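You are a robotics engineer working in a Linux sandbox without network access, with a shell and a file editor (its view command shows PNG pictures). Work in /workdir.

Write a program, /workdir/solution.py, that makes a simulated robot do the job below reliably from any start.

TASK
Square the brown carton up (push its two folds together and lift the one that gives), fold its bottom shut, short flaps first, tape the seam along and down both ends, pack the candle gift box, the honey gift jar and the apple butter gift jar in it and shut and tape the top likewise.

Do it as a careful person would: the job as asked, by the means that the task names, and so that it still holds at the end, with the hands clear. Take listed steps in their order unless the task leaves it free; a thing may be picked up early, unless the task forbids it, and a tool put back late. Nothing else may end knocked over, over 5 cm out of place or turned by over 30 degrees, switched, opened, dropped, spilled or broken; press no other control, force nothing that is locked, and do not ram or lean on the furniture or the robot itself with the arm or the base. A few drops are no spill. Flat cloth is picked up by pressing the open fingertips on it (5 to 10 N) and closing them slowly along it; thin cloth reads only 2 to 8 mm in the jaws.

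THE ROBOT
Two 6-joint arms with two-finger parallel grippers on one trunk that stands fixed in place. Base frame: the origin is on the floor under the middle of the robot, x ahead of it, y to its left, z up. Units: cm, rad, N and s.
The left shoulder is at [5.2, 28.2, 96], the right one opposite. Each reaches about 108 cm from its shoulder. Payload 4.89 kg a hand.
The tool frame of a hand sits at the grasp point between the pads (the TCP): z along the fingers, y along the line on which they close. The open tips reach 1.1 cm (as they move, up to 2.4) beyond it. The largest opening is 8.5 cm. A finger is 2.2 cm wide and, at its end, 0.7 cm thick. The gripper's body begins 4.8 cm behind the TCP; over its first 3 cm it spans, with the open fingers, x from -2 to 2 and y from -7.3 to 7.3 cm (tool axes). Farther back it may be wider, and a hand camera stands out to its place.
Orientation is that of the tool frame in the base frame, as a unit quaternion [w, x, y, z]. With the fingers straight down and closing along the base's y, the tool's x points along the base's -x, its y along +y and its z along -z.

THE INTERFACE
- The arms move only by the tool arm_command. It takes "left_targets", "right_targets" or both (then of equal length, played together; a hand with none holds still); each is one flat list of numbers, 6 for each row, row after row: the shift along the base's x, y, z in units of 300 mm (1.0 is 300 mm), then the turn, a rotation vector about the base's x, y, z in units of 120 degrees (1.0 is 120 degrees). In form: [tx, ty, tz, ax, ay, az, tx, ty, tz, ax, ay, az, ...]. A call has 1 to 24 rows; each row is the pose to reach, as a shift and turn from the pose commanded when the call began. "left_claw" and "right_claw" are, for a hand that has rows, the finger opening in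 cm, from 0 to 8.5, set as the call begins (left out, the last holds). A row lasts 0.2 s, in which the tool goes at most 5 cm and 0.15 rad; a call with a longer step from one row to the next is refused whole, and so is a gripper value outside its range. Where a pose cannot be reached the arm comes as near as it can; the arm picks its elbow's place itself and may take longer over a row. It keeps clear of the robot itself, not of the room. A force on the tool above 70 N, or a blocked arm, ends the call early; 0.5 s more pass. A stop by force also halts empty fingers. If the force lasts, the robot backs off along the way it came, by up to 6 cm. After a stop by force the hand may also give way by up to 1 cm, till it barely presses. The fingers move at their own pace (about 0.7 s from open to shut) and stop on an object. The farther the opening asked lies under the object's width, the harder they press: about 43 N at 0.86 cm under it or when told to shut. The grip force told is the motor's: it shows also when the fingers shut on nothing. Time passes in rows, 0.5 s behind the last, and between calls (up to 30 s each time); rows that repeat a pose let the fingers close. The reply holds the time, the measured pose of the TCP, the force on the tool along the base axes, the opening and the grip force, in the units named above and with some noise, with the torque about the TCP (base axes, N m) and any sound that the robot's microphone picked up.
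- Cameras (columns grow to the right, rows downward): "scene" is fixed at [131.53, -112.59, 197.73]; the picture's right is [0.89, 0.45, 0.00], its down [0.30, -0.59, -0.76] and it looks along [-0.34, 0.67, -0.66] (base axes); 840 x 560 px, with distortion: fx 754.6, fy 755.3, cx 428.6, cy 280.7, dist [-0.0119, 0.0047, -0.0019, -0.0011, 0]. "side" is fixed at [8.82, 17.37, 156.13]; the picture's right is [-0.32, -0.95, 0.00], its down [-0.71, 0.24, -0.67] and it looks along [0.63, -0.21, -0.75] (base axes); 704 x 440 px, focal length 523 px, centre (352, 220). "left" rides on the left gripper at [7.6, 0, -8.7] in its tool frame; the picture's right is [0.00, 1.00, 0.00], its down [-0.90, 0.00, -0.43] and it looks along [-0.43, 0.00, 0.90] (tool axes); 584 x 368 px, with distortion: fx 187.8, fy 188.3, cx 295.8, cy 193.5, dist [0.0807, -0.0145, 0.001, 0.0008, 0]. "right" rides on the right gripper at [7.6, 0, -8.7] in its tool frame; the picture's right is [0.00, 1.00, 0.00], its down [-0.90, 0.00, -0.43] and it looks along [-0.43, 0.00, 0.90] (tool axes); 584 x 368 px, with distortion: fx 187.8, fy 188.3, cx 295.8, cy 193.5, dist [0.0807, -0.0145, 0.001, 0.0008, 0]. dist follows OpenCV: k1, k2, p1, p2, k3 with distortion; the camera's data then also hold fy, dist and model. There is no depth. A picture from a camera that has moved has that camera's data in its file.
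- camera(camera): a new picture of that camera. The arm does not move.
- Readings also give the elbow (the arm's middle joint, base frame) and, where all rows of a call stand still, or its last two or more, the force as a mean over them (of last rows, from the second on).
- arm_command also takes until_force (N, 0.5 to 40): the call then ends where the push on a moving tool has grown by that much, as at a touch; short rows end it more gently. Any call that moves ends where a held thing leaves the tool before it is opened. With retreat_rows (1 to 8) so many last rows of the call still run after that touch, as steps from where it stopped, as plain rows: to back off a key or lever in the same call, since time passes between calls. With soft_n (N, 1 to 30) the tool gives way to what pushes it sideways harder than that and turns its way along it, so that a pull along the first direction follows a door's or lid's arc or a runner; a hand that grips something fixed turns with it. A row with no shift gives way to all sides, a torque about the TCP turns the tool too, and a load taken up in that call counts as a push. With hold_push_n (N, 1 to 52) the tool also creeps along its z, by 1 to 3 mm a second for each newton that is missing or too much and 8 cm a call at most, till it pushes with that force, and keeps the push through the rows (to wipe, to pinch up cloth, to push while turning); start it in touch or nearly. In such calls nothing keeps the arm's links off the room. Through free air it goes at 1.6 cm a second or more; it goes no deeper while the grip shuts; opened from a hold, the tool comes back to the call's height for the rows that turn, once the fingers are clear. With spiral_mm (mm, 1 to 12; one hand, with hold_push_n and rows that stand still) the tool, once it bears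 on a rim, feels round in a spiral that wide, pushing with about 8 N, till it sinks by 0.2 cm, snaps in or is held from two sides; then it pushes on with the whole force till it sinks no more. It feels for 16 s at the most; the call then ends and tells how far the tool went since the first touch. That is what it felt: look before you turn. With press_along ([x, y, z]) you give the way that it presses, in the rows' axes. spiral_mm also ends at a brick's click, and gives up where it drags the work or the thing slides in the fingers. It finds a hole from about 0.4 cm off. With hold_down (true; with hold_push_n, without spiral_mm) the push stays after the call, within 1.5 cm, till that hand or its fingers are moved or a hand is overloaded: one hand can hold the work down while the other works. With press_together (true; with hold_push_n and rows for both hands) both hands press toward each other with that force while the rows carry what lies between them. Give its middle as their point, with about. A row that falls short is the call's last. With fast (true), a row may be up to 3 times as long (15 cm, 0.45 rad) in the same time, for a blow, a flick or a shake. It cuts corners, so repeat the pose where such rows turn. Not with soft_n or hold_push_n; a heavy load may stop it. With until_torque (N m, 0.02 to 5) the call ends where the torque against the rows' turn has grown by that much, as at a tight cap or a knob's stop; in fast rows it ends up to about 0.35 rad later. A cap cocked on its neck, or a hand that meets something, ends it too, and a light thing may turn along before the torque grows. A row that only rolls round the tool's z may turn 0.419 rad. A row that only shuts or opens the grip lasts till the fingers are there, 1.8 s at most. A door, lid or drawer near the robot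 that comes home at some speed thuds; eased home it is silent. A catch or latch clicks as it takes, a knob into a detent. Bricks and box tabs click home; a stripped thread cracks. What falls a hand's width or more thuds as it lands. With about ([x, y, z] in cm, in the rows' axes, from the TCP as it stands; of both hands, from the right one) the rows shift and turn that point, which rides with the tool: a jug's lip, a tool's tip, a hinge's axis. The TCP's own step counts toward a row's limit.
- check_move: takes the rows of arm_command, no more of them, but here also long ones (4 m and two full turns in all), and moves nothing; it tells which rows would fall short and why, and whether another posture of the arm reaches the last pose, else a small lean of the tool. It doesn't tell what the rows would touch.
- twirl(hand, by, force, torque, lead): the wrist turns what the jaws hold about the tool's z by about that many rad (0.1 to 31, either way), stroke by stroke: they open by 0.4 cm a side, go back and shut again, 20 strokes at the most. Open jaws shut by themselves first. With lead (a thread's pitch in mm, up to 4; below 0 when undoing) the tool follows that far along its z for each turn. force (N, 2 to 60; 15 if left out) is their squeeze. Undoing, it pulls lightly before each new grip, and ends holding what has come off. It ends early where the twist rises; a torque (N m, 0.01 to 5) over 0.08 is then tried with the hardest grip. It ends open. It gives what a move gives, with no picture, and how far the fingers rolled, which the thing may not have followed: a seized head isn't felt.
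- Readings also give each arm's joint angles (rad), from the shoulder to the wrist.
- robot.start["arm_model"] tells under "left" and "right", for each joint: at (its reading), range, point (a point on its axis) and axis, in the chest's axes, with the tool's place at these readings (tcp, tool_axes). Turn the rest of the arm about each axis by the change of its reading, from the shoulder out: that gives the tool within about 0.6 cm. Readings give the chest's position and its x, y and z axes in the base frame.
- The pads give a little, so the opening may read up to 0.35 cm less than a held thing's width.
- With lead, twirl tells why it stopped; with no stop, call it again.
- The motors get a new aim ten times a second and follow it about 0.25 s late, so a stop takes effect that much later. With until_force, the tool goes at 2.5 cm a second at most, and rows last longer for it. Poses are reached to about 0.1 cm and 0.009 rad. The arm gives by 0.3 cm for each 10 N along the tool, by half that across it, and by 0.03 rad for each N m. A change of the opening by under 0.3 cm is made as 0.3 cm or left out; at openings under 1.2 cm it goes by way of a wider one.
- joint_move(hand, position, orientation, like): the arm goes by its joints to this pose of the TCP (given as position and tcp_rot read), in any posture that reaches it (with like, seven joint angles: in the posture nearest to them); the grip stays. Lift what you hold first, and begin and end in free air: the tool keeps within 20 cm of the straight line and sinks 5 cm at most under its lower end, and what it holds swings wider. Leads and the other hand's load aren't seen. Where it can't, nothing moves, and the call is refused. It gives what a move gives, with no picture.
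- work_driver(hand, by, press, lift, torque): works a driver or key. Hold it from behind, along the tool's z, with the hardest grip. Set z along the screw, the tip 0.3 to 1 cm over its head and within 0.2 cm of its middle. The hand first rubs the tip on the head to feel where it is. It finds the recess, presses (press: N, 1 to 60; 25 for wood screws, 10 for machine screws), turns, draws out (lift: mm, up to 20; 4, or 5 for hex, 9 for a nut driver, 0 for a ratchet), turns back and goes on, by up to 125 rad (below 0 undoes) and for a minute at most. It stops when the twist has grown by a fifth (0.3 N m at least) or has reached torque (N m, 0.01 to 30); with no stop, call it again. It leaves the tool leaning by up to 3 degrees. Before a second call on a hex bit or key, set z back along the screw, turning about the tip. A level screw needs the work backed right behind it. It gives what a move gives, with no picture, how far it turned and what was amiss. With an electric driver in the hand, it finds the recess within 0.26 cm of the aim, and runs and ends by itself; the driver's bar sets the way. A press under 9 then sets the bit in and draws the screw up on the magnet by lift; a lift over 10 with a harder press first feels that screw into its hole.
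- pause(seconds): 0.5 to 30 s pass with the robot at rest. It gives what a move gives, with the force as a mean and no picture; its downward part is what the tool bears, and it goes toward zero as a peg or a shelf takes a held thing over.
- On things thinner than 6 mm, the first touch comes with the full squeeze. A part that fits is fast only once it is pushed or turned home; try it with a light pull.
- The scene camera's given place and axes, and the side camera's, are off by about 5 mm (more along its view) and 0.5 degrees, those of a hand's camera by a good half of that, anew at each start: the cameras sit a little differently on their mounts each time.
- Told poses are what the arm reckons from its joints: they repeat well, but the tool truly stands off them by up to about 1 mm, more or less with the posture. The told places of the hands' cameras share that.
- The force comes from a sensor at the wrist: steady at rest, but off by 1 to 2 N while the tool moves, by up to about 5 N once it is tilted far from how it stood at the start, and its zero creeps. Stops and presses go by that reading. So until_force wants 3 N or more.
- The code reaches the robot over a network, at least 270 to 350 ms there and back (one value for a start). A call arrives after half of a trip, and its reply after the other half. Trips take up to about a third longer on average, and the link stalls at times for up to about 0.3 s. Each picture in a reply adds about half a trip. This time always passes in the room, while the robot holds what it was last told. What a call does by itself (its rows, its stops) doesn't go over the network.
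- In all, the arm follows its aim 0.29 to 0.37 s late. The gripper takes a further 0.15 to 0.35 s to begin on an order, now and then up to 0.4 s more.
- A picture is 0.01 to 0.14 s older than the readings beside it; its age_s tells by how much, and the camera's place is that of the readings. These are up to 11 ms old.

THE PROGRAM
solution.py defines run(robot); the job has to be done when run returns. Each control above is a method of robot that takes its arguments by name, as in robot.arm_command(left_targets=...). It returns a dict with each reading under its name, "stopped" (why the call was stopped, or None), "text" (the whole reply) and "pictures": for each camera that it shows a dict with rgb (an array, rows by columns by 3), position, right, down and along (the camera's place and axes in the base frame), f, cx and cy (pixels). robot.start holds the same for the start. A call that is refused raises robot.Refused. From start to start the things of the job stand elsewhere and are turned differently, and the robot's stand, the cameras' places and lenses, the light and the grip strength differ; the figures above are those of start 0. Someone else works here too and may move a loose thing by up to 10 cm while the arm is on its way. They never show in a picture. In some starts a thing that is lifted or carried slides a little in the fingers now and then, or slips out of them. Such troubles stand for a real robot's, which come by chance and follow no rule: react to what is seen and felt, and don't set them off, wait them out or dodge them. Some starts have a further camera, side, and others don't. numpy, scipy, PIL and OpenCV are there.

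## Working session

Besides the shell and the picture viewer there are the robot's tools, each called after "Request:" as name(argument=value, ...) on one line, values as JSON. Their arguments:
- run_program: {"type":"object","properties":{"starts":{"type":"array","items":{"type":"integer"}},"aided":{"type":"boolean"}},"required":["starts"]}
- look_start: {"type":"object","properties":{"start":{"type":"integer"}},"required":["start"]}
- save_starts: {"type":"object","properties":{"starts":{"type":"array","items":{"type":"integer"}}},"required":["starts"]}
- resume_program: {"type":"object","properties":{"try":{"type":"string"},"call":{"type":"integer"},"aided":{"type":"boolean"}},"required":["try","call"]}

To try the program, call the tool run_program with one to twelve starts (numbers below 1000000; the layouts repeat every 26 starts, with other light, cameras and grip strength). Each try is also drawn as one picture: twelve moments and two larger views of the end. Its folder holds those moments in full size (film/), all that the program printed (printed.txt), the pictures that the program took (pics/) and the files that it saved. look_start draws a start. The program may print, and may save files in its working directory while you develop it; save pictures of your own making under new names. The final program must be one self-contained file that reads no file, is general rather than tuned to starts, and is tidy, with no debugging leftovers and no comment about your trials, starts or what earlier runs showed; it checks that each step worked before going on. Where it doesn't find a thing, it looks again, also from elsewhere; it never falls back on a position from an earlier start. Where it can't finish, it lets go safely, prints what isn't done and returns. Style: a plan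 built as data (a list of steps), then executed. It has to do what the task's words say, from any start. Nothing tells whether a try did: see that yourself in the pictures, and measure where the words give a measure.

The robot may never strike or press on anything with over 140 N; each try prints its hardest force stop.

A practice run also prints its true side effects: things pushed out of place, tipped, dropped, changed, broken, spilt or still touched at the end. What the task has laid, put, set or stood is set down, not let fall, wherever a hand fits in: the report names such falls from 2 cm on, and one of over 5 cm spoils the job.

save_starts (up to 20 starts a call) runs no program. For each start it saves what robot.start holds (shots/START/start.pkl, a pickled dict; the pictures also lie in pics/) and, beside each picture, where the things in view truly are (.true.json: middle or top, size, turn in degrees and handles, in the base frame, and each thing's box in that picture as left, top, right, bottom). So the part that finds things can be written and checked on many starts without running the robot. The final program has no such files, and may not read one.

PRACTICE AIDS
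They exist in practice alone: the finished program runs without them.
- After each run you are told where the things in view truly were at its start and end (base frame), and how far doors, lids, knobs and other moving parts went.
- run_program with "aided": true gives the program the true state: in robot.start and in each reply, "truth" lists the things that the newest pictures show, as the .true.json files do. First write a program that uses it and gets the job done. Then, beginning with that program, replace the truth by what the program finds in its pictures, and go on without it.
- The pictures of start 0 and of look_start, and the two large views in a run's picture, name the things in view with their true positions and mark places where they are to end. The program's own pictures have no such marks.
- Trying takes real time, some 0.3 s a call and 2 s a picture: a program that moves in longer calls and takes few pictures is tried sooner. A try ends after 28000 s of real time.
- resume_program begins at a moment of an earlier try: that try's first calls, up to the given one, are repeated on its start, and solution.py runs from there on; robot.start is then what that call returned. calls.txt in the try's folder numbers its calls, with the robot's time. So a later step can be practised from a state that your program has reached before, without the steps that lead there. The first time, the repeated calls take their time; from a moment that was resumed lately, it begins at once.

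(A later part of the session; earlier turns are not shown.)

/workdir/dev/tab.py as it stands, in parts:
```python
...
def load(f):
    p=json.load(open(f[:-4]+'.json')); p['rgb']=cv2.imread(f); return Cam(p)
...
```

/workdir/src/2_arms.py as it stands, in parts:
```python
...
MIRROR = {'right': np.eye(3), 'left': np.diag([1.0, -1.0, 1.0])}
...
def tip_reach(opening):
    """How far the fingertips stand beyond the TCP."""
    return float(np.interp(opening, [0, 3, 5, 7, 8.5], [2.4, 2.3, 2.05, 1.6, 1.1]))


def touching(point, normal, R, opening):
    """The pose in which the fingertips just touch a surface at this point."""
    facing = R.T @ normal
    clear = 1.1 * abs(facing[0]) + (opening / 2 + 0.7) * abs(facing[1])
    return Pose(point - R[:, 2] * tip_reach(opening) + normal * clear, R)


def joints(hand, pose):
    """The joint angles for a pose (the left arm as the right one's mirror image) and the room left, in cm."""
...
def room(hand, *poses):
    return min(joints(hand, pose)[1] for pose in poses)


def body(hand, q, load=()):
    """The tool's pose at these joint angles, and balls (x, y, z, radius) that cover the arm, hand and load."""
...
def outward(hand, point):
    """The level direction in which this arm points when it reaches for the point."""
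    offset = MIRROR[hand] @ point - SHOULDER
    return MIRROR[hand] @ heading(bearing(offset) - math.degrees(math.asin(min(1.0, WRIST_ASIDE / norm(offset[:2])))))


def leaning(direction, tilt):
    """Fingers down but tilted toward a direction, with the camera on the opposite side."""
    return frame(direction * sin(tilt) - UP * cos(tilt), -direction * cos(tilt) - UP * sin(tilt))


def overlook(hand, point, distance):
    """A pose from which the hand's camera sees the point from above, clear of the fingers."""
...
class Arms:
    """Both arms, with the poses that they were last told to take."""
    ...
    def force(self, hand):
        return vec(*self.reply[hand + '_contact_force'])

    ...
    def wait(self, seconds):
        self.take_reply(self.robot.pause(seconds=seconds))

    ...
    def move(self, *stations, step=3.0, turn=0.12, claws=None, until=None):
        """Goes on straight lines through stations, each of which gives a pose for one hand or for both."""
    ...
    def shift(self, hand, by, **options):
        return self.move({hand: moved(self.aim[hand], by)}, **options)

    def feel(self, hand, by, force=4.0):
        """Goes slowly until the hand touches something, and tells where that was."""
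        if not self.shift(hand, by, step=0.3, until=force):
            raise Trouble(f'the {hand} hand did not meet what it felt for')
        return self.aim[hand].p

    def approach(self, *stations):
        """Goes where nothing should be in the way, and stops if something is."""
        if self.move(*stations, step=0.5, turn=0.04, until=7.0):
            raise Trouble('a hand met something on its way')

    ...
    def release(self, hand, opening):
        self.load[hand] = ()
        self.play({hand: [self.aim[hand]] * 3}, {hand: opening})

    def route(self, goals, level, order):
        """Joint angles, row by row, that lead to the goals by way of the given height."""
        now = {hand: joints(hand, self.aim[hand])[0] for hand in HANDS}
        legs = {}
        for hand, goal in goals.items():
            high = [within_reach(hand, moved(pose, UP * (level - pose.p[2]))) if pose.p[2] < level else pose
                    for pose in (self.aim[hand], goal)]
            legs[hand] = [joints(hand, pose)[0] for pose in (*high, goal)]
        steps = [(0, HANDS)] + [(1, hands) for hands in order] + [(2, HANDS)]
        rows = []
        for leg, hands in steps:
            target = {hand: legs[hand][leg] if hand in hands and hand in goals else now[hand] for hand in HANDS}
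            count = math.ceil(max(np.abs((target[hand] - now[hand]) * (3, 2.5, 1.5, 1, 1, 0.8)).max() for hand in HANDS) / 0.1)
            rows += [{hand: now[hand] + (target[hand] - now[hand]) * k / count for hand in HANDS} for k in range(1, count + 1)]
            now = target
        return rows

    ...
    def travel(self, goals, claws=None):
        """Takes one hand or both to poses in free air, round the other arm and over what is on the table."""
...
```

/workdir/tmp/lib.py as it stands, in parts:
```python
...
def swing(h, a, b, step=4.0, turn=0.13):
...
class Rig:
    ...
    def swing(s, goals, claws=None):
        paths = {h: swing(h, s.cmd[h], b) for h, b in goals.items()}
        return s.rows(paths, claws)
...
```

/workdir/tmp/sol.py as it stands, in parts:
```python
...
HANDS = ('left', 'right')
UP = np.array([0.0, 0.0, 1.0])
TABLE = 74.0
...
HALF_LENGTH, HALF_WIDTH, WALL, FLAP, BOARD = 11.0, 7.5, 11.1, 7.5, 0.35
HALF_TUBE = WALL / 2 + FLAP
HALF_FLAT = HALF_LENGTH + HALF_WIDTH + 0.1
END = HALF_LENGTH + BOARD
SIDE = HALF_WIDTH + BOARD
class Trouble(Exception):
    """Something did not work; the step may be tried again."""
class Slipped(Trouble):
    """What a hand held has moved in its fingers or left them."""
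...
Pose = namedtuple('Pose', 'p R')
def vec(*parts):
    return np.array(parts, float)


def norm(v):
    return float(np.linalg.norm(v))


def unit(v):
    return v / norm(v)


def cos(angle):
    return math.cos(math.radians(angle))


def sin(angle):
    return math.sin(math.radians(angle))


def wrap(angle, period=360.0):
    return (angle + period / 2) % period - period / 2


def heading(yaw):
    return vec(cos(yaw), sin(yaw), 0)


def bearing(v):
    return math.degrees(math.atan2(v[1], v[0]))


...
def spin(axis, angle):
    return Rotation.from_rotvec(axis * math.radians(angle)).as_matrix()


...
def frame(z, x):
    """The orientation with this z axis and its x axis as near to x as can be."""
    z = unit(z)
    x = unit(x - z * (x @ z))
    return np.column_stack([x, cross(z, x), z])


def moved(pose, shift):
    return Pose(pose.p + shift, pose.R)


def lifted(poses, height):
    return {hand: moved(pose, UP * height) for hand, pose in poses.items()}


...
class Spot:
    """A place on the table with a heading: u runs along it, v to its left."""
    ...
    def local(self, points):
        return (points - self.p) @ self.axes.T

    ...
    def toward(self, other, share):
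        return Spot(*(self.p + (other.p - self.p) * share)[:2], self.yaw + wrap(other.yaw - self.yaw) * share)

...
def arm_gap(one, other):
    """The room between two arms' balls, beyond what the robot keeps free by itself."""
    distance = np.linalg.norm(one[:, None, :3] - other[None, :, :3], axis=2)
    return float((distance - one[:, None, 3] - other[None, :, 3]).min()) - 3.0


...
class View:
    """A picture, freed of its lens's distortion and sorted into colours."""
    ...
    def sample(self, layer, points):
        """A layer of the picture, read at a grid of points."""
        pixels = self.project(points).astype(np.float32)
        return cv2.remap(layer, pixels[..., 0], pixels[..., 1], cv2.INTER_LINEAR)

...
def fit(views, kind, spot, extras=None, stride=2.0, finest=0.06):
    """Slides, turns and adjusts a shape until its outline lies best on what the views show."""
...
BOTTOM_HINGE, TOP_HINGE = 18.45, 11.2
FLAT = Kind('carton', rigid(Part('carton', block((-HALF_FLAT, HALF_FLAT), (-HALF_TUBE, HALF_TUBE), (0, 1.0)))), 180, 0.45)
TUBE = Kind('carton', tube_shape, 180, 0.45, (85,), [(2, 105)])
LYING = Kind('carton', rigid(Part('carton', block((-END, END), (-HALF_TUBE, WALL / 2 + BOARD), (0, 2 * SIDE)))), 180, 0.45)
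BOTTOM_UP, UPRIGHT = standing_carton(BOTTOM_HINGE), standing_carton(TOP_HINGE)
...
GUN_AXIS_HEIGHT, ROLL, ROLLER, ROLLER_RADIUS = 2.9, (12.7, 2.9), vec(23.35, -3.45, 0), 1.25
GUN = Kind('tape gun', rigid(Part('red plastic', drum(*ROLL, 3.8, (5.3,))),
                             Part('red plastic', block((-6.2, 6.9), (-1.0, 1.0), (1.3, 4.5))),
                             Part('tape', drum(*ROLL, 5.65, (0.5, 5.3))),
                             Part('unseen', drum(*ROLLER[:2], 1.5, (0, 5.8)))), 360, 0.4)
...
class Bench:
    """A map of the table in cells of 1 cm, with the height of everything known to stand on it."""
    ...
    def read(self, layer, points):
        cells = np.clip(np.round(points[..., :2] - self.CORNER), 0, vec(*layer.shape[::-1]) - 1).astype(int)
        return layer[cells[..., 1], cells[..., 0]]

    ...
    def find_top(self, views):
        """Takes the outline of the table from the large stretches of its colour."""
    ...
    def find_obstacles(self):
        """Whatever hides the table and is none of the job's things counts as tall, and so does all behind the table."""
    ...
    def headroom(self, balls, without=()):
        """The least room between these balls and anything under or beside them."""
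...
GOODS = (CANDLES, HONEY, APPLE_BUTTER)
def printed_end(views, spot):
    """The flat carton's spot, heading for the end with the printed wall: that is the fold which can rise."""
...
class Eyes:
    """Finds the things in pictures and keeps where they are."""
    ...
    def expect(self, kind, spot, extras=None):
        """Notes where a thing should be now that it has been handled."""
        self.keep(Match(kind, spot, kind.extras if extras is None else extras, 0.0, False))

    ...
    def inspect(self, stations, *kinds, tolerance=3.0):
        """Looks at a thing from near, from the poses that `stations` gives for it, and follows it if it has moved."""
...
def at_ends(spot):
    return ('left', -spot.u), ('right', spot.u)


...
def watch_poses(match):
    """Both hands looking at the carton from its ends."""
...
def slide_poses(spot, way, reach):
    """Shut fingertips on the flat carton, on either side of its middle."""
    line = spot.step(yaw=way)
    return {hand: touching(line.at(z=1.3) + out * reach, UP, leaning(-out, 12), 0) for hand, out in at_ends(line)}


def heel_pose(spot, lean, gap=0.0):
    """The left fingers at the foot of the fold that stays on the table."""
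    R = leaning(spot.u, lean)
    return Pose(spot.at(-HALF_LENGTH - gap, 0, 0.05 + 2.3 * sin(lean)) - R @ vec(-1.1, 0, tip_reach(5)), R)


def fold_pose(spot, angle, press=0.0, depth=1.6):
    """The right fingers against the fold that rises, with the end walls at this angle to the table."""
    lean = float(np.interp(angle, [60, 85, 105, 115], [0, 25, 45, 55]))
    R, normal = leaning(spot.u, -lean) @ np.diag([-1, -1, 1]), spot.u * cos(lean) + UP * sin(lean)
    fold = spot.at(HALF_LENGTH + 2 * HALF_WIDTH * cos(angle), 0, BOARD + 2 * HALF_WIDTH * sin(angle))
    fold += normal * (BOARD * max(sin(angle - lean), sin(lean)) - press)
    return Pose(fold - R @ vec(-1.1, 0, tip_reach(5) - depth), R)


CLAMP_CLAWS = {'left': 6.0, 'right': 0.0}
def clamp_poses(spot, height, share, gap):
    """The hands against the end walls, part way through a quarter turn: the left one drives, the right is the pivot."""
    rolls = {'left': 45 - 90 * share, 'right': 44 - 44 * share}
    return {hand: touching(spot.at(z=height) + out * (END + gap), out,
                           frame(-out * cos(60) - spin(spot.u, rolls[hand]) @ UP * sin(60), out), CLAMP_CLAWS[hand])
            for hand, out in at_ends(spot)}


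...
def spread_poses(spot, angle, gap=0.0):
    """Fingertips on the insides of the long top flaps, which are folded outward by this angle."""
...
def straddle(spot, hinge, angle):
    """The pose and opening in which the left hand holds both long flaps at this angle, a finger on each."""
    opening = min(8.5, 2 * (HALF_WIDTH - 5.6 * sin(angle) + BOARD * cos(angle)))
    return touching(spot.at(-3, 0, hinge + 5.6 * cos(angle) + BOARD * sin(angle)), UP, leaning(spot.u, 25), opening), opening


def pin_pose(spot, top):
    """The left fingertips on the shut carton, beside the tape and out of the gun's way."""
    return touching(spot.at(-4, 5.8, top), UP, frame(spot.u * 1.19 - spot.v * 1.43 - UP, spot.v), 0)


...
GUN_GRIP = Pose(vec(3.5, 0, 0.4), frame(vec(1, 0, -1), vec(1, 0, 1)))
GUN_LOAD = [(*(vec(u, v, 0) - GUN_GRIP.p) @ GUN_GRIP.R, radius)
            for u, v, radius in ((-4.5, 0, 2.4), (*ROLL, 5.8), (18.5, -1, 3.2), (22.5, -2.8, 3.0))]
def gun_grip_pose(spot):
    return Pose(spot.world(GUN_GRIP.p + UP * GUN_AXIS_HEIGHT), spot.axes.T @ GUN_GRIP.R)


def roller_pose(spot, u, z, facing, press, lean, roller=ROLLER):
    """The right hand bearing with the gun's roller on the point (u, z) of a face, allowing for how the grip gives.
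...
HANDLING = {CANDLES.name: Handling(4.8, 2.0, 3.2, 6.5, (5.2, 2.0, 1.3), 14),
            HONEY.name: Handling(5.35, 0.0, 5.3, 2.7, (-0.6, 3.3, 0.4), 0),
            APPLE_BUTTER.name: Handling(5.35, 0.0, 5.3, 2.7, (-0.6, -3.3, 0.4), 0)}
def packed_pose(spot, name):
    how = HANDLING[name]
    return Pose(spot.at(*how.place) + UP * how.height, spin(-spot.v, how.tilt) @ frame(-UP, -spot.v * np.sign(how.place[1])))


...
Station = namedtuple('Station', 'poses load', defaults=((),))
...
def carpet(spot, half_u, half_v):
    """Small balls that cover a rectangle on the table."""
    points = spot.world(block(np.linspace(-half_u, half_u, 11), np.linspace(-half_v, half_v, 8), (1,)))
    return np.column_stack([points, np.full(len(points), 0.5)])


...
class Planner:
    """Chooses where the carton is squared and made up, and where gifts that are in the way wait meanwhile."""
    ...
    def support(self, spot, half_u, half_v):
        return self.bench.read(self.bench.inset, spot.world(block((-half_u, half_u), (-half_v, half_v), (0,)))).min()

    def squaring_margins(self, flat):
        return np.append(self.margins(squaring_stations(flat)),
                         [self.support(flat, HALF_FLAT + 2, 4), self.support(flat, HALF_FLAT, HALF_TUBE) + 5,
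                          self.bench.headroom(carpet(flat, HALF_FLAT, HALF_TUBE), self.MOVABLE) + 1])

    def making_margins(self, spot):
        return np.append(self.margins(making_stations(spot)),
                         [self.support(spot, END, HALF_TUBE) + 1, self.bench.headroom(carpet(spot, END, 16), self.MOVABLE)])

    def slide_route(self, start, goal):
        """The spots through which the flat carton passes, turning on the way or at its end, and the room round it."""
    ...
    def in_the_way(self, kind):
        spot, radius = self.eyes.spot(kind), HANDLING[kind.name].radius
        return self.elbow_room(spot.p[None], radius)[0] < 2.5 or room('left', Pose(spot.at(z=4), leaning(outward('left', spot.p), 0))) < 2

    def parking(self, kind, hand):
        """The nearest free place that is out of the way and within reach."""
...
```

```bash
cd /workdir/src; python3 - <<'E'
s=open('6_poses.py').read()
s=s.replace("leaning(spot.u, -lean) @ np.diag([-1, -1, 1])","leaning(-spot.u, -lean)").replace("0.05 + 2.3 * sin(lean)","0.05 + 2.5 * sin(lean)")
open('6_poses.py','w').write(s)
E
cat > 7_carton.py <<'E'
# ---------------------------------------------------------------- working on the carton

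def both(opening):
    return dict.fromkeys(HANDS, opening)


class Carton:
    """Slides, squares, turns and folds the carton."""

    def __init__(self, arms, eyes, planner):
        self.arms, self.eyes, self.planner = arms, eyes, planner

    def look(self, *kinds):
        return self.eyes.inspect(watch_poses, *kinds)

    def come_down(self, poses, claws, height=7.0):
        self.arms.travel(lifted(poses, height), claws)
        self.arms.approach(poses)

    def rise(self, height):
        self.arms.move(lifted(self.arms.aim, height), step=2.0)

    def slide_once(self, route):
        """Takes the flat carton along a route under two fingertips, set as far apart as the arms allow."""
        def worth(choice):
            stations = [slide_poses(spot, *choice) for spot in (route[0], route[len(route) // 2], route[-1])]
            on_table = min(self.planner.bench.read(self.planner.bench.inset, pose.p) for poses in stations for pose in poses.values())
            return 3 * min(3.0, on_table, self.planner.margins(map(Station, stations)).min()) + choice[1]

        choice = max(((way, reach) for way in range(0, 360, 15) for reach in (7, 9, 11, 13, 15, 17)
                      if reach * abs(cos(way)) <= HALF_FLAT - 2.5 and reach * abs(sin(way)) <= HALF_TUBE - 2.5), key=worth)
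        start = slide_poses(route[0], *choice)
        self.arms.travel(lifted(start, 2.5), both(0))
        heights = {hand: self.arms.feel(hand, -UP * 4.5)[2] - start[hand].p[2] - 0.3 for hand in HANDS}
        self.arms.move(*({hand: moved(pose, UP * heights[hand]) for hand, pose in slide_poses(spot, *choice).items()}
                         for spot in route), step=1.0, turn=0.06)
        self.rise(6)
        self.eyes.expect(FLAT, route[-1])

    def slide(self):
        """Brings the flat carton to where it can be squared."""
        goal = self.planner.square
        enough = min(1.5, self.planner.squaring_margins(goal).min() - 0.8)
        for _ in range(7):
            spot = self.look(FLAT).spot
            if spot.near(goal, 3, 8) and self.planner.squaring_margins(spot).min() >= enough:
                return
            route = self.planner.slide_route(spot, goal)[0]
            self.slide_once([stop for stop in route if abs(wrap(stop.yaw - spot.yaw)) <= 45])
        raise Trouble('the carton does not slide to its place')

    def open_up(self, spot):
        """Pushes the two folds together and lifts the one that gives. Tells the spot as the fingers felt it."""
        arms = self.arms
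        arms.travel(lifted({'left': heel_pose(spot, 0, 1.5), 'right': fold_pose(spot, 0, -1.7, 0.3)}, 3), both(5))
        for hand in HANDS:
            arms.feel(hand, -UP * 4)
            if arms.aim[hand].p[2] > TABLE + tip_reach(5) + 0.5:
                raise Trouble(f'the {hand} hand came down on the carton')
            arms.shift(hand, UP * 0.05)
        arms.feel('right', -spot.u * 5, force=8)
        heel, fold = arms.aim['left'], arms.aim['right']
        if abs((fold.p - heel.p) @ spot.u - 2 * HALF_FLAT - 2.0) > 1.0:
            raise Trouble('the folds are not between the hands')
        spot = spot.step(spot.local(heel.p)[0] + HALF_LENGTH + 1.1)
        arms.move({'left': moved(heel, spot.u * 1.4), 'right': moved(fold, -spot.u * 1.65)}, step=0.2)
        arms.move(*({'left': moved(heel, spot.u * push), 'right': fold_pose(spot, angle, press, depth)}
                    for angle, push, press, depth in ((5, 1.4, 1.65, 1.0), (10, 1.4, 1.6, 1.0), (20, 0.8, 1.0, 1.0),
                                                      (30, 0.4, 0.5, 1.3), (45, 0.2, 0.3, 1.6), (60, 0.0, 0.1, 1.6))), step=0.6)
        return spot

    def square(self):
        """Opens the carton into a tube and bends it past square, since its creases spring back."""
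        arms, match = self.arms, self.look(self.eyes.known['carton'].kind)
        if match.kind is FLAT:
            self.slide()
            spot, angle = self.open_up(self.eyes.spot(FLAT).step(-HALF_WIDTH)), 60
        else:
            spot, angle = match.spot, match.extras[0]
            self.come_down({'left': heel_pose(spot, 0, 1.0), 'right': fold_pose(spot, angle, -1.5)}, both(5), 15)
        self.eyes.expect(TUBE, spot, (angle,))
        arms.move({'left': heel_pose(spot, 0, 0.5)}, {'left': heel_pose(spot, 38, 1.0)}, {'left': heel_pose(spot, 38, 0.5)},
                  step=1.0, turn=0.08)
        arms.move(*({'right': fold_pose(spot, a, 0.1)} for a in np.arange(angle + 5, 108, 5)), step=1.3)
        arms.move(*({'left': moved(heel_pose(spot, 38, gap), UP * height), 'right': fold_pose(spot, a, 0.2)}
                    for gap, height, a in ((6.5, 3, 108), (14.5, 12, 112))), step=2.0)
        arms.move(*({'right': fold_pose(spot, a, 0.2)} for a in range(115, 136, 5)), step=1.0)
        arms.wait(15)
        arms.move(*({'right': fold_pose(spot, a, 0.2 if a > 100 else -0.2)} for a in range(130, 59, -5)), step=1.3)
        arms.shift('right', UP * 8)
        self.eyes.expect(TUBE, spot)
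        self.check_square()

    def check_square(self):
        match = self.look(TUBE)
        if match.extras[0] < 12:
            self.eyes.expect(FLAT, match.spot.step(HALF_WIDTH))
        if match.extras[0] < 68:
            raise Trouble(f'the walls stand at only {match.extras[0]:.0f} degrees')

    def carry(self, start, goal, heights, turning, lift=1.5):
        """Squeezes the carton between the hands and sets it on another spot, with or without a quarter turn."""
        def poses(share, gap, raised=0.0):
            angle = 90 * share * turning
            height = heights[0] * cos(angle) + heights[1] * sin(angle) + raised
            return clamp_poses(start.toward(goal, share), height, share if turning else 0.5, gap)

        self.arms.travel(lifted(poses(0, 5.5), 8), CLAMP_CLAWS)
        self.arms.approach(poses(0, 3.0))
        rest = {hand: self.arms.force(hand) for hand in HANDS}
        self.arms.move(poses(0, -0.35), step=0.4)
        if min((self.arms.force(hand) - rest[hand]) @ out for hand, out in at_ends(start)) < 3:
            raise Trouble('the carton is not between the hands')
        self.arms.move(*(poses(share, -0.35, lift) for share in np.linspace(0, 1, 13)), step=1.5)
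        self.arms.move(poses(1, -0.35), poses(1, 0.5), step=0.4)
        self.arms.move(poses(1, 3.0), lifted(poses(1, 5.5), 10), step=1.5)

    def turn(self, before, after, heights):
        """Turns the carton by a quarter, away from the robot, onto the work spot."""
        match = self.look(before, after) if self.eyes.known['carton'].kind is after else self.look(before)
        if match.kind is before:
            middle = match.spot.step(HALF_WIDTH * cos(match.extras[0])) if before is TUBE else match.spot
            self.carry(middle, self.planner.work, heights, True)
            self.eyes.expect(after, self.planner.work)
            if self.look(after, before).kind is not after:
                raise Trouble('the carton did not turn')

    def settle(self, kind):
        """Finds the standing carton, and takes it back to the work spot if it has come far from there."""
        match = self.look(kind)
        if not match.spot.near(self.planner.work, 3, 8):
            height = HALF_TUBE if kind is BOTTOM_UP else 6.3
            self.carry(match.spot, self.planner.work, (height, height), False, 0.6 if kind is BOTTOM_UP else 0.0)
            self.eyes.expect(kind, self.planner.work, match.extras)
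            match = self.look(kind)
        return match

    def check_flaps(self, kind, spot, expected, flaps, low, high):
        self.eyes.expect(kind, spot, expected)
        angles = self.look(kind).extras[flaps]
        if not all(low <= angle <= high for angle in angles):
            raise Trouble('the flaps stand at {:.0f} and {:.0f} degrees'.format(*angles))

    def fold_short_flaps(self, kind, hinge):
        """Bends both short flaps well past level and holds them there, so that they stay down."""
        match = self.settle(kind)
        poses = partial(short_flap_poses, match.spot, hinge)
        self.come_down(poses(0, 3), both(3))
        self.arms.move(*(poses(angle) for angle in range(0, 146, 5)), step=0.8)
        self.arms.wait(18)
        self.arms.move(*(poses(angle) for angle in range(140, 59, -10)), lifted(poses(60), 10), step=1.2)
        self.check_flaps(kind, match.spot, (82, 82, *match.extras[2:]), slice(0, 2), 50, 90)

    def fold_long_flaps(self, kind, hinge, start):
        """Folds both long flaps down from an angle and holds them, so that one hand can shut them later."""
        match = self.settle(kind)
        poses = partial(long_flap_poses, match.spot, hinge)
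        self.come_down(poses(start, 2.0), both(6))
        self.arms.move(*(poses(angle) for angle in range(start, 101, 5)), step=0.6)
        self.arms.wait(20)
        self.arms.move(*(poses(angle) for angle in range(95, 19, -5)), lifted(poses(20, 3), 6), step=1.0)
        self.check_flaps(kind, match.spot, (85, 85, 52, 52), slice(2, 4), 35, 90)

    def spread_flaps(self):
        """Bends the long top flaps outward, to make room for a hand."""
        spot = self.settle(UPRIGHT).spot
        self.come_down(spread_poses(spot, 0, 1.5), both(3))
        self.arms.move(*(spread_poses(spot, angle) for angle in range(0, 81, 5)), step=0.8)
        self.arms.wait(2)
        self.arms.move(*(spread_poses(spot, angle) for angle in range(75, 19, -5)), lifted(spread_poses(spot, 20), 8), step=1.5)
        self.check_flaps(UPRIGHT, spot, (0, 0, -44, -44), slice(2, 4), -70, -25)


E
cat > 8_gifts.py <<'E'
# ---------------------------------------------------------------- handling the gifts

class Gifts:
    """Moves gifts out of the way, and packs them."""

    def __init__(self, arms, eyes, planner, carton):
        self.arms, self.eyes, self.planner, self.carton = arms, eyes, planner, carton
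        self.packed = set()

    def grasps(self, kind, spot):
        how = HANDLING[kind.name]
        ways = [heading(spot.yaw + turn) for turn in range(0, 360, kind.period or 20)]
        return [Pose(spot.at(z=how.height) - way * how.offset, frame(-UP, way)) for way in ways]

    def ease(self, hand, kind, pose):
        """The room that a hand has at a grasp, with a slight liking for its camera on the robot's side."""
        margins = self.planner.margins([Station({hand: pose}), Station({hand: moved(pose, UP * 10)})], ('table', kind.name))
        return min(margins.min(), 5.0) - 0.5 * pose.R[:, 0] @ outward(hand, pose.p)

    def best_grasp(self, hand, kind, spot):
        return max(self.grasps(kind, spot), key=partial(self.ease, hand, kind))

    def pick(self, hand, kind):
        """Takes a gift from above. Tells how far its middle lies from where it should in the hand."""
        arms, how = self.arms, HANDLING[kind.name]
        arms.travel({other: self.aside(other) for other in HANDS if other != hand})
        spot = self.eyes.inspect(lambda match: {hand: moved(self.best_grasp(hand, kind, match.spot), UP * 10)}, kind, tolerance=2.0).spot
        grasp = max(self.grasps(kind, spot), key=lambda pose: pose.R[:, 0] @ arms.aim[hand].R[:, 0])
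        arms.move({hand: moved(grasp, UP * 7)})
        arms.approach({hand: grasp})
        near = fit(self.eyes.take(hand), kind, spot, stride=1.0)
        if not near.spot.near(spot, 1.2, 15):
            raise Trouble(f'the {kind.name} is no longer between the fingers')
        arms.grip(hand, how.width - 0.45, how.width, [(how.offset + x, 0, how.height - 2.7, 3.0) for x in (2.7 - how.radius, how.radius - 2.7)])
        self.eyes.bench.note(kind.name, None)
        arms.shift(hand, UP * 3, step=1.5)

    def aside(self, hand):
        return Pose(MIRROR[hand] @ vec(55, -42, TABLE + 34), leaning(vec(1, 0, 0), 0))

    def set_down(self, hand, kind, pose, height):
        """Lowers a gift from a height until it stands, and lets go only then."""
        arms = self.arms
        arms.travel({hand: moved(pose, UP * height)})
        if not arms.move({hand: moved(pose, -UP * 1.5)}, step=0.5, until=4.0) or arms.aim[hand].p[2] > pose.p[2] + 2.4:
            raise Trouble(f'the {kind.name} did not come to stand')
        arms.release(hand, HANDLING[kind.name].width + 0.9)
        arms.move({hand: moved(pose, UP * max(height, 9))}, step=2.0)

    def put_on_table(self, hand, kind, place):
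        spots = [Spot(*place[:2], yaw) for yaw in range(0, 180, 30 if kind.period else 180)]
        pose, spot = max(((self.best_grasp(hand, kind, spot), spot) for spot in spots), key=lambda pair: self.ease(hand, kind, pair[0]))
        self.set_down(hand, kind, pose, 3)
        self.eyes.expect(kind, spot)

    def clear_the_way(self):
        """Sets aside the gifts that stand where the carton and the hands will be."""
        for kind in sorted(GOODS, key=lambda kind: -norm(self.eyes.spot(kind).p - self.planner.work.p)):
            if self.planner.in_the_way(kind):
                spot = self.eyes.spot(kind)
                hand = 'left' if self.ease('left', kind, self.best_grasp('left', kind, spot)) > 0.5 else 'right'
                place = self.planner.parking(kind, hand)
                self.pick(hand, kind)
                self.put_on_table(hand, kind, place)
                if not self.eyes.inspect(lambda _: {hand: self.arms.aim[hand]}, kind).spot.near(Spot(*place[:2]), 2.5):
                    raise Trouble(f'the {kind.name} is not where it was put')

    def pack(self, kind):
        spot = self.carton.settle(UPRIGHT).spot
        self.pick('left', kind)
        self.set_down('left', kind, packed_pose(spot, kind.name), TOP_HINGE + FLAP + 2)
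        self.packed.add(kind.name)


# ---------------------------------------------------------------- taping

class TapeGun:
    """Fetches the tape gun with the right hand, lays a strip with it and puts it back."""
    PRESS = 6.5

    def __init__(self, arms, eyes, planner, carton):
        self.arms, self.eyes, self.planner, self.carton = arms, eyes, planner, carton
        self.home = self.mark = None
        self.roller = ROLLER

    def over(self, spot):
        grip = gun_grip_pose(spot)
        return moved(grip, UP * 9 - grip.R[:, 2] * 3)

    def grip_room(self, spot):
        return room('right', gun_grip_pose(spot), self.over(spot))

    def finger_on_handle(self, spot):
        """The shut fingertips on the end of the handle, as upright as they can reach it."""
        point = spot.at(-5, 0, GUN_AXIS_HEIGHT + 1.7)
        way = outward('right', point)
        poses = [touching(point, UP, leaning(spin(UP, aside) @ way, tilt) @ np.diag([-1, -1, 1]), 0)
                 for tilt in range(20, 71, 3) for aside in (-9, 9, -14, 14)]
        return max(poses, key=lambda pose: min(room('right', pose), 1.5))

    def drag(self, spot):
        """Pulls the gun by the end of its handle, the way that will leave it easiest to grip."""
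        def trailed(way, length):
            tail, yaw = spot.at(-5), spot.yaw
            for _ in range(length):
                tail, yaw = tail + heading(way), yaw - math.degrees(sin(way - yaw) / 14)
            return Spot(*tail[:2], yaw).step(5)

        def worth(choice):
            after, finger = trailed(*choice), moved(start, heading(choice[0]) * choice[1])
            free = min(self.planner.support(after, 6, 2), self.planner.bench.headroom(carpet(after.step(9), 16, 6), ('table', GUN.name)))
            return min(self.grip_room(after), 4) + 3 * min(free - 3, room('right', finger) - 0.5, 0) - 0.05 * choice[1]

        start = self.finger_on_handle(spot)
        way, length = max(((way, length) for way in range(0, 360, 10) for length in (4, 7, 10, 13)
                           if cos(way - spot.yaw) < 0.3), key=worth)
        self.arms.travel({'right': moved(start, UP * 4 - start.R[:, 2] * 4)}, {'right': 0})
        self.arms.move({'right': moved(start, UP * 2)}, step=1.5)
        if self.arms.feel('right', -UP * 4, force=6)[2] > start.p[2] - 1.5:
            self.arms.shift('right', -UP * 0.4)
            self.arms.shift('right', heading(way) * length, step=0.6)
            self.eyes.expect(GUN, trailed(way, length))
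        self.arms.shift('right', UP * 6 - start.R[:, 2] * 2, step=1.5)

    def roll_in_hand(self):
        """Where the hand's camera sees the red middle of the roll, in the gun's frame."""
        hand, view = self.arms.pose('right'), self.eyes.take('right')[0]
        face = np.dstack([*np.meshgrid(np.arange(-5, 5, 0.1), np.arange(-5, 5, 0.1)), np.full((100, 100), 2.4)])
        points = hand.p + (face + vec(*ROLL, 0) - GUN_GRIP.p) @ GUN_GRIP.R @ hand.R.T
        red = view.sample(view.colours['red'], points) * (np.hypot(face[..., 0], face[..., 1]) < 5)
        return (face * red[..., None]).sum(axis=(0, 1))[:2] / (red.sum() + 1e-6)

    def check_hold(self):
        if norm(self.roll_in_hand() - self.mark) > 0.45:
            raise Slipped('the tape gun has slid in the fingers')

    def take(self):
        arms = self.arms
        for _ in range(6):
            spot = self.eyes.inspect(lambda match: {'right': overlook('right', match.spot.at(8), 28)}, GUN).spot
            if self.grip_room(spot) > 1.0:
                break
            self.drag(spot)
        else:
            raise Trouble('the tape gun does not come within reach')
        spot = self.eyes.inspect(lambda match: {'right': self.over(match.spot)}, GUN, tolerance=2.0).spot
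        grip = gun_grip_pose(spot)
        arms.move({'right': moved(grip, UP * 4 - grip.R[:, 2] * 3)}, claws={'right': 6})
        arms.approach({'right': grip})
        arms.grip('right', 0, 2.2, GUN_LOAD)
        self.eyes.bench.note(GUN.name, None)
        self.home, self.mark = spot, self.roll_in_hand()
        arms.shift('right', UP * 4, step=1.5)

    def put_back(self):
        arms, grip = self.arms, gun_grip_pose(self.home)
        if arms.load['right']:
            arms.travel({'right': moved(grip, UP * 5)})
            arms.feel('right', -UP * 7, force=3.5)
            arms.release('right', 6)
            arms.shift('right', UP * 6 - grip.R[:, 2] * 4)
            self.eyes.expect(GUN, self.home)

    def gauge(self, spot):
        """Touches the table with the roller, to learn how far it stands from the hand."""
        pose = roller_pose(spot, END + 7, 0, 90, 0, 0)
        self.arms.travel({'right': moved(pose, UP * 3)})
        self.roller = ROLLER + vec(self.arms.feel('right', -UP * 5, force=3.5)[2] - pose.p[2], 0, 0)
        self.arms.shift('right', UP * 3)

    def shut_flaps(self, spot, hinge):
        self.arms.travel({'left': moved(straddle(spot, hinge, 30)[0], UP * 5)}, {'left': 8.5})
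        for angle in (30, 40, 47, 55, 65, 80, 90):
            pose, opening = straddle(spot, hinge, angle)
            self.arms.move({'left': pose}, step=0.4, claws={'left': opening})

    def roll(self, spot, track, facing, rest, press):
        """Rolls along a face through (u, z, lean), adjusting the press to the force felt. Tells the last press."""
        normal = spot.u * cos(facing) + UP * sin(facing)
        for u, z, lean in track:
            self.arms.move({'right': roller_pose(spot, u, z, facing, press, lean, self.roller)}, step=0.6, turn=0.08)
            press = float(np.clip(press + 0.5 * (self.PRESS - (self.arms.force('right') - rest) @ normal), -10, 30))
        return press

    def lay_strip(self, spot, top):
        """Rolls the tape up the far end, along the seam and down the near end, and cuts it there."""
        arms = self.arms

        def at(*place):
            return {'right': roller_pose(spot, *place, self.roller)}

        arms.move(at(END + 2.5, top - 6, 0, 0, 0))
        rest = arms.force('right')
        far = END + (arms.feel('right', -spot.u * 4.5, force=3) - at(END, top - 6, 0, 0, 0)['right'].p) @ spot.u
        arms.shift('left', -UP * 0.6, step=0.3)
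        press = self.roll(spot, [(far, top - down, 0) for down in (6, 6, 4.5, 2.5, 1)], 0, rest, self.PRESS)
        arms.move(*(at(far - 0.45 + 0.45 * cos(facing), top - 0.45 + 0.45 * sin(facing), facing, self.PRESS, 0)
                    for facing in (15, 30, 45, 60, 75, 90)), step=0.25)
        press = self.roll(spot, [(u, top, 0) for u in (10, 8.5, 6, 3)], 90, rest, self.PRESS + 3)
        pin = pin_pose(spot, top)
        arms.shift('left', UP * 3, step=0.5)
        arms.shift('left', spot.v * 10 - spot.u * 8 + UP * 3)
        arms.swing('left', moved(pin, spot.v * 6 - spot.u * 5 + UP * 4), 0)
        arms.move({'left': moved(pin, UP * 1.5)})
        arms.move({'left': moved(pin, -UP * 0.9)}, step=0.3)
        self.roll(spot, [(u, top, lean) for u, lean in ((0, 8), (-3, 17), (-6, 25), (-8.5, 31), (-10.6, 35))], 90, rest, press)
        near = -END - 0.15
        arms.move(*(at(near + 0.2 + 0.2 * cos(facing), top - 0.1 + 0.2 * sin(facing), facing, 0, lean)
                    for facing, lean in ((90, 38), (120, 44), (150, 50), (180, 56))), at(near, top - 1.4, 180, 0, 56), step=0.4)
        press = self.roll(spot, [(-END + 0.2, top - down, 56) for down in (1.4, 1.4, 2.4, 3.5, 5, 6)], 180, arms.force('right'), self.PRESS)
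        arms.heard = ''
        for lean in (52, 48, 46, 44, 43, 42, 41, 40, 39, 38):
            arms.move(at(-END + 0.2, top - 6, 180, press - 3, lean), step=0.4)
            if 'snap' in arms.heard:
                break
        arms.shift('right', -spot.u * (4 if 'snap' in arms.heard else 14), step=1.0)
        arms.shift('left', UP * 4, step=1.0)
        arms.shift('left', spot.v * 8 + UP * 6)

    def tape(self, kind, hinge):
        self.carton.settle(kind)
        self.take()
        spot = self.eyes.inspect(lambda match: {'left': watch_poses(match)['left']}, kind).spot
        self.gauge(spot)
        self.check_hold()
        self.shut_flaps(spot, hinge)
        self.lay_strip(spot, hinge + 0.4)
        self.eyes.expect(kind, spot, (90, 90, 90, 90))
        self.put_back()
        self.carton.look(kind)


E
cat > 9_plan.py <<'E'
# ---------------------------------------------------------------- the job

Step = namedtuple('Step', 'what do')
TRIES = 3


class Job:
    def __init__(self, robot):
        self.bench = Bench()
        self.arms = Arms(robot, self.bench)
        self.eyes = Eyes(robot, self.arms, self.bench)
        self.planner = Planner(self.eyes, self.bench)
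        self.carton = Carton(self.arms, self.eyes, self.planner)
        self.gifts = Gifts(self.arms, self.eyes, self.planner, self.carton)
        self.gun = TapeGun(self.arms, self.eyes, self.planner, self.carton)

    def plan(self):
        carton, gifts, gun = self.carton, self.gifts, self.gun
        return [Step('find the things', self.eyes.take_stock),
                Step('choose where to work', self.planner.choose),
                Step('clear the way', gifts.clear_the_way),
                Step('square the carton', carton.square),
                Step('turn it bottom up', partial(carton.turn, TUBE, BOTTOM_UP, (SIDE, HALF_TUBE))),
                Step('fold the short bottom flaps', partial(carton.fold_short_flaps, BOTTOM_UP, BOTTOM_HINGE)),
                Step('fold the long bottom flaps', partial(carton.fold_long_flaps, BOTTOM_UP, BOTTOM_HINGE, 0)),
                Step('tape the bottom', partial(gun.tape, BOTTOM_UP, BOTTOM_HINGE)),
                Step('lay the carton on its side', partial(carton.turn, BOTTOM_UP, LYING, (HALF_TUBE, SIDE))),
                Step('stand it on its bottom', partial(carton.turn, LYING, UPRIGHT, (SIDE, 6.3))),
                Step('spread the long top flaps', carton.spread_flaps),
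                *(Step(f'pack the {kind.name}', partial(gifts.pack, kind)) for kind in GOODS),
                Step('fold the short top flaps', partial(carton.fold_short_flaps, UPRIGHT, TOP_HINGE)),
                Step('fold the long top flaps', partial(carton.fold_long_flaps, UPRIGHT, TOP_HINGE, -55)),
                Step('tape the top', partial(gun.tape, UPRIGHT, TOP_HINGE))]

    def let_go(self):
        self.arms.move(lifted(self.arms.aim, 10), step=1.5)
        if self.gun.home:
            self.gun.put_back()

    def attempt(self, step):
        for _ in range(TRIES):
            try:
                step.do()
                return True
            except Trouble as trouble:
                print(f'{step.what}: {trouble}')
                self.let_go()
        return False


def run(robot):
    job = Job(robot)
    plan = job.plan()
    for index, step in enumerate(plan):
        if not job.attempt(step):
            print('Not done: ' + '; '.join(left.what for left in plan[index:]))
            return
    print('The carton is packed and taped.')
E
python3 - <<'E'
s=open('2_arms.py').read()
s=s.replace('''    def route(self''','''    def swing(self, hand, goal, opening):
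        """Goes by the joints, which turns the wrist whichever way its limits allow."""
        start, end = joints(hand, self.aim[hand])[0], joints(hand, goal)[0]
        self.move(*({hand: body(hand, q)[0]} for q in np.linspace(start, end, 12)[1:-1]), {hand: goal}, claws={hand: opening})

    def route(self''')
open('2_arms.py','w').write(s)
E
cat > ../dev/spy.py <<'E'


# ======== development only
import json, traceback, time as _time, builtins
_log = open('log.txt', 'w')
def print(*a):
    _log.write(' '.join(str(x) for x in a) + '\n'); _log.flush()
TRUTH = {}; NOW = set(); CLOCK = [0, 0]
OPT = globals().get('OPT', {})
class Spy:
    def __init__(s, robot):
        s.r = robot; s.Refused = robot.Refused; s.start = dict(robot.start); s.note(robot.start)
        if OPT.get('noside', True): s.start['pictures'] = {k: v for k, v in s.start['pictures'].items() if k != 'side'}
        s.tl = open('truth.jsonl', 'w'); s.fl = open('forces.txt', 'w')
    def note(s, r):
        t = r.get('truth')
        if t:
            NOW.clear()
            for k in (t['things'] if isinstance(t, dict) else t): TRUTH[k['name']] = k; NOW.add(k['name'])
        CLOCK[0] = r.get('t', CLOCK[0])
    def __getattr__(s, name):
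        def call(**kw):
            CLOCK[1] += 1
            r = getattr(s.r, name)(**kw); s.note(r)
            if name == 'camera':
                s.tl.write(json.dumps([CLOCK[1], kw['camera'], r.get('truth')]) + '\n'); s.tl.flush()
            else:
                who = [f.name for f in traceback.extract_stack() if f.name not in ('call', 'play', 'move', 'run', 'attempt', '<module>', 'wrapped', 'shift')][-2:]
                s.fl.write('%d %.0f %s ' % (CLOCK[1], r['t'], '.'.join(who)) + ' '.join('%s %s F%s w%.1f g%.0f' % (h[0], np.round(JOB.planner.work.local(vec(*r[h + '_position'])) if JOB.planner.work else r[h + '_position'], 1), np.round((JOB.planner.work.axes if JOB.planner.work else np.eye(3)) @ r[h + '_contact_force']).astype(int), r[h + '_grip_width'], r[h + '_grip_force']) for h in HANDS) + ' ' + str(r['stopped'] or '')[:60] + ' '.join(re.findall(r'heard:.*', r['text'])) + '\n'); s.fl.flush()
                extra = [l for l in r['text'].split('\n') if 'out of reach' in l or 'thud' in l or 'snap' in l]
                if r['stopped'] and 'changed' not in r['stopped']: extra.append(r['stopped'])
                if extra: print('   !!', CLOCK[1], '.'.join(who), [e[:110] for e in extra])
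                big = max(norm(r[h + '_contact_force']) for h in HANDS)
                if big > 30 and 'open_up' not in who: print('   force', CLOCK[1], '.'.join(who), round(big))
            return r
        return call
def tflaps(side):
    return [round(TRUTH.get('brown carton %s %s flap' % (s, side), {}).get('now', -999)) for s in ('left', 'right', 'front', 'back')]
def carton_truth(kind):
    c = TRUTH.get('brown carton')
    if not c: return None
    sp = Spot(*c['centre'][:2], c['yaw'])
    if kind is FLAT: return sp.step(7.5)
    if kind is TUBE: return sp
    b = TRUTH.get('brown carton back wall'); l = TRUTH.get('brown carton left wall'); r = TRUTH.get('brown carton right wall')
    for a, bb, along in ((l, r, 0), (c, b, 90)):
        if a and bb and a['name'] in NOW and bb['name'] in NOW and not (along and kind is LYING):
            d = vec(*bb['centre']) - a['centre']
            return Spot(*((vec(*bb['centre']) + a['centre']) / 2)[:2], bearing(d) + along)
def err(m):
    t = None
    if m.kind.name == 'carton': t = carton_truth(m.kind)
    elif m.kind is GUN and 'red tape gun' in NOW:
        g = TRUTH['red tape gun']; t = Spot(*g['centre'][:2], g['yaw']).step(-9.3, -2.1)
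    elif m.kind.name in TRUTH: t = Spot(*TRUTH[m.kind.name]['centre'][:2], TRUTH[m.kind.name]['yaw'])
    e = '' if t is None else 'err %.1f %.1f %.0f' % (*m.spot.local(t.p)[:2], wrap(t.yaw - m.spot.yaw, 180) if m.kind.period else 0)
    if m.kind is TUBE: e += ' wall %s' % TRUTH.get('brown carton right wall', {}).get('now')
    if m.kind is BOTTOM_UP or m.kind is UPRIGHT: e += ' %s' % tflaps('bottom' if m.kind is BOTTOM_UP else 'top')
    return e
KN = {id(FLAT): 'flat', id(TUBE): 'tube', id(LYING): 'lying', id(BOTTOM_UP): 'botup', id(UPRIGHT): 'upright'}
def show(m): return '%s %.1f %.1f %.0f %s s%.2f%s %s' % (KN.get(id(m.kind), m.kind.name[:6]), *m.spot.p[:2], wrap(m.spot.yaw), [round(x) for x in m.extras] or '', m.score, '' if m.sound else '!', err(m))
_keep = Eyes.keep
def keep(s, m):
    if m.sound: print('   see', CLOCK[1], show(m))
    _keep(s, m)
Eyes.keep = keep
_seek = Eyes.seek
def seek(s, views, *kinds):
    ok = _seek(s, views, *kinds)
    if not ok or len(s.known) == 5: print('   seek', CLOCK[1], kinds[0].name, ok)
    return ok
Eyes.seek = seek
_choose = Planner.choose
def choose(s):
    try: _choose(s)
    finally: print('   square %.0f %.0f %.0f m%.1f work %.0f %.0f %.0f m%.1f' % (*s.square.p[:2], s.square.yaw, s.squaring_margins(s.square).min(), *s.work.p[:2], s.work.yaw, s.making_margins(s.work).min()))
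Planner.choose = choose
_attempt = Job.attempt
def attempt(s, step):
    print('==', step.what, 'call', CLOCK[1], 't %.0f' % CLOCK[0])
    if OPT.get('until') == step.what: return False
    return _attempt(s, step)
Job.attempt = attempt
_init = Job.__init__
def init(s, robot):
    global JOB
    JOB = s; _init(s, robot)
Job.__init__ = init
_run = run
def run(robot):
    try: _run(Spy(robot))
    except Exception: print(traceback.format_exc()[-1500:])
E
cat > ../dev/b.sh <<'E'
#!/bin/bash
# b.sh ['{opt}'] -> solution.py with spy (dev); b.sh final -> plain
cd /workdir; cat src/[0-9]*.py > tmp/sol.py; cat tmp/sol.py > solution.py
if [ "$1" != final ]; then echo "OPT = ${1:-{\}}" >> solution.py; cat dev/spy.py >> solution.py; fi
python3 -c "import ast;ast.parse(open('/workdir/solution.py').read())"
E
cd ..; dev/b.sh; cd tmp; cat > t4.py <<'E'
from sol import *
import pickle,time,sys
class R:
    def __init__(s,d): s.start=d
for s in range(26):
    d=pickle.load(open(f'../shots/{s}/start.pkl','rb')); j=Job(R(d)); b=j.bench
    views=[View(p,b,1.0 if c in HANDS else 0.4) for c,p in d['pictures'].items()]
    b.find_top(views); ok=[j.eyes.seek(views,k) for k in (FLAT,GUN,*GOODS)]
    if not all(ok): print(s,ok); continue
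    b.find_obstacles(); j.eyes.expect(FLAT,printed_end(views,j.eyes.spot(FLAT))); p=j.planner; t=time.time()
    try: p.choose()
    except Trouble as e: print(e)
    f=j.eyes.spot(FLAT); mm=p.making_margins(p.work); sm=p.squaring_margins(p.square)
    print(s,'flat %.0f %.0f %.0f'%(*f.p[:2],wrap(f.yaw)),'sq %.0f %.0f %.0f m%.1f@%d'%(*p.square.p[:2],wrap(p.square.yaw),sm.min(),sm.argmin()),'work %.0f %.0f %.0f m%.1f@%d'%(*p.work.p[:2],wrap(p.work.yaw),mm.min(),mm.argmin()),[int(p.in_the_way(k)) for k in GOODS] if p.busy is not None else '','%.0fs'%(time.time()-t))
print(np.round(mm,1))
E
python3 t4.py
```

```text
there is no place on the table where the arms can work on the carton
0 flat 83 -10 -45 sq 78 -12 -45 m3.9@0 work 69 -3 -45 m-0.5@19  1s
there is no place on the table where the arms can work on the carton
1 flat 88 -23 -54 sq 83 -22 -57 m3.9@0 work 67 -5 -45 m-0.5@19  1s
there is no place on the table where the arms can work on the carton
2 flat 86 -18 -34 sq 86 -18 -65 m3.9@0 work 68 -4 -45 m-0.5@19  1s
3 [np.True_, np.False_, np.True_, np.True_, np.True_]
there is no place on the table where the arms can work on the carton
4 flat 39 -59 -88 sq 58 -18 -48 m3.0@5 work 54 -16 -54 m-0.5@19  1s
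5 [np.True_, np.False_, np.True_, np.True_, np.True_]
there is no place on the table where the arms can work on the carton
6 flat 83 -0 62 sq 77 -5 -45 m4.2@0 work 70 -2 -45 m-1.2@27  1s
there is no place on the table where the arms can work on the carton
7 flat 88 -24 -38 sq 78 -11 -45 m3.6@5 work 70 -2 -45 m-0.5@19  1s
there is no place on the table where the arms can work on the carton
8 flat 82 -17 -45 sq 82 -17 -65 m4.6@0 work 67 -5 -45 m-0.5@19  1s
there is no place on the table where the arms can work on the carton
9 flat 78 -12 -28 sq 78 -12 -42 m3.8@0 work 69 -3 -45 m-0.5@10  1s
there is no place on the table where the arms can work on the carton
10 flat 82 -19 -72 sq 82 -19 -72 m2.2@5 work 67 -9 -45 m-0.5@10  1s
there is no place on the table where the arms can work on the carton
11 flat 83 -17 -37 sq 67 -5 -36 m3.9@0 work 66 -4 -45 m-0.5@10  1s
12 [np.True_, np.False_, np.True_, np.True_, np.True_]
there is no place on the table where the arms can work on the carton
13 flat 36 -62 -89 sq 39 -58 -89 m3.9@0 work 46 -34 -45 m-0.5@19  1s
there is no place on the table where the arms can work on the carton
14 flat 82 -11 32 sq 75 -9 -45 m3.9@0 work 67 -6 -42 m-0.5@19  1s
15 [np.True_, np.False_, np.True_, np.True_, np.True_]
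there is no place on the table where the arms can work on the carton
16 flat 81 -9 16 sq 72 -2 -45 m3.9@0 work 67 -3 -45 m-0.5@19  1s
17 [np.True_, np.False_, np.True_, np.True_, np.True_]
18 [np.True_, np.False_, np.True_, np.True_, np.True_]
there is no place on the table where the arms can work on the carton
19 flat 81 -12 -8 sq 81 -12 -56 m4.4@0 work 68 -3 -45 m-0.5@10  1s
there is no place on the table where the arms can work on the carton
20 flat 82 -24 -45 sq 73 -16 -45 m5.1@0 work 66 -10 -42 m-0.5@10  1s
there is no place on the table where the arms can work on the carton
21 flat 82 -12 -32 sq 82 -12 -56 m4.2@0 work 68 -3 -45 m-0.5@10  1s
there is no place on the table where the arms can work on the carton
22 flat 85 -20 -50 sq 80 -15 -51 m3.9@0 work 68 -4 -45 m-0.5@10  1s
there is no place on the table where the arms can work on the carton
23 flat 78 -12 -48 sq 74 -10 -51 m3.9@0 work 66 -7 -45 m-0.5@19  1s
24 [np.True_, np.False_, np.True_, np.True_, np.True_]
there is no place on the table where the arms can work on the carton
25 flat 87 -21 -56 sq 79 -17 -45 m4.0@5 work 69 -3 -45 m-0.5@19  1s
[10.1 10.1  4.9  6.2  3.4  7.6  3.6  0.3 12.8  0.2 -0.5  0.9  2.   5.8
  7.6  4.8  0.3 12.8  0.2 -0.5  0.9  2.   1.1 11.8 15.7 15.3 16.4  4.6
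 40.5]
```

```bash
cd /workdir/tmp; cat > t5.py <<'E'
from sol import *
def ev(spot,top,zu,zv,roll,pu=-4):
    z=unit(spot.u*zu-spot.v*zv-UP); R=spin(z,roll)@frame(z,spot.v); P=touching(spot.at(pu,5.8,top),UP,R,0)
    q,rm=joints('left',P); B=body('left',q)[1]
    gaps=[arm_gap(B,body('right',joints('right',roller_pose(spot,*pl))[0],GUN_LOAD)[1]) for pl in ((3,top,90,0,0),(-4,top,90,0,20),(-10.6,top,90,0,35),(-END,top-1,180,0,56),(-END-3,top-6,180,0,50))]
    L=spot.local(B[:-2,:3]); d=np.linalg.norm(np.maximum(np.abs(L)-vec(END,SIDE,top),0),axis=1)-B[:-2,3]
    return rm,min(gaps),d.min(),(L[:,2]-B[:-2,3]).min(),q[5]
for zu,zv in ((1.19,1.43),(0.8,1.43),(0.5,1.2),(0.3,1.0)):
  for roll in (-120,-90,-45,0,30,60,90,180):
    r=np.array([ev(Spot(*s),top,zu,zv,roll) for s in ((69,-3,-45),(66,-8,-38),(48,-30,-45)) for top in (18.85,11.6)])
    print(zu,zv,roll,np.round(r.min(axis=0),1),np.round(r[:,4].max(),1))
E
python3 t5.py
```

```text
1.19 1.43 -120 [ 8.7 -1.8  3.7 10.3 -0.7] 0.2
1.19 1.43 -90 [ 8.7 -1.7  4.2  9.8 -1.2] -0.3
1.19 1.43 -45 [ 8.7 -1.5  1.4  9.1 -2. ] -1.1
1.19 1.43 0 [ 6.9 -0.5  0.9 10.3 -2.8] -1.9
1.19 1.43 30 [ 1.6 -1.4  2.4  9.4 -2.9] 3.0
1.19 1.43 60 [ 3.8 -1.8  3.7 10.3 -2.9] 2.9
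1.19 1.43 90 [ 4.7 -1.7  4.2 11.9  1.9] 2.9
1.19 1.43 180 [ 8.7 -2.7  0.9 10.3  0.4] 1.3
0.8 1.43 -120 [10.  -1.8  4.  10.3 -0.7] 0.1
0.8 1.43 -90 [10.  -1.5  4.7 11.4 -1.3] -0.4
0.8 1.43 -45 [10.  -1.2  2.6  9.5 -2. ] -1.2
0.8 1.43 0 [ 5.7 -0.2  1.9 11.4 -2.8] -2.0
0.8 1.43 30 [ 1.3 -1.3  2.9 10.2 -3. ] 2.9
0.8 1.43 60 [ 1.1 -1.8  4.  10.3 -3. ] 2.8
0.8 1.43 90 [ 7.4 -1.5  4.7 11.6  1.9] 2.8
0.8 1.43 180 [10.  -1.7  1.9 11.4  0.3] 1.2
0.5 1.2 -120 [12.9 -2.   4.1 10.9 -0.6] 0.2
0.5 1.2 -90 [12.9 -1.8  4.8 11.8 -1.1] -0.4
0.5 1.2 -45 [12.9 -1.1  4.  11.1 -1.9] -1.2
0.5 1.2 0 [ 9.6 -0.1  2.8 12.2 -2.7] -1.9
0.5 1.2 30 [-1.  -1.3  3.2 11.5 -2.9] 3.1
0.5 1.2 60 [ 1.5 -2.   4.1 10.9 -3. ] 2.9
0.5 1.2 90 [ 7.1 -1.8  4.8 11.8  2. ] 2.8
0.5 1.2 180 [12.9 -2.1  2.8 12.8  0.5] 1.2
0.3 1.0 -120 [13.  -2.2  4.2 11.8 -0.4] 0.2
0.3 1.0 -90 [12.9 -2.2  4.8 12.3 -0.9] -0.3
0.3 1.0 -45 [12.9 -1.1  5.1 12.9 -1.7] -1.1
0.3 1.0 0 [12.9 -0.8  3.5 13.  -2.5] -1.9
0.3 1.0 30 [ 0.3 -1.3  3.7 12.7 -3. ] -2.4
0.3 1.0 60 [ 2.1 -2.2  4.2 11.8 -2.9] 3.0
0.3 1.0 90 [ 5.8 -2.2  4.8 12.3  2.2] 2.8
0.3 1.0 180 [12.9 -2.3  3.5 14.1  0.6] 1.2
```

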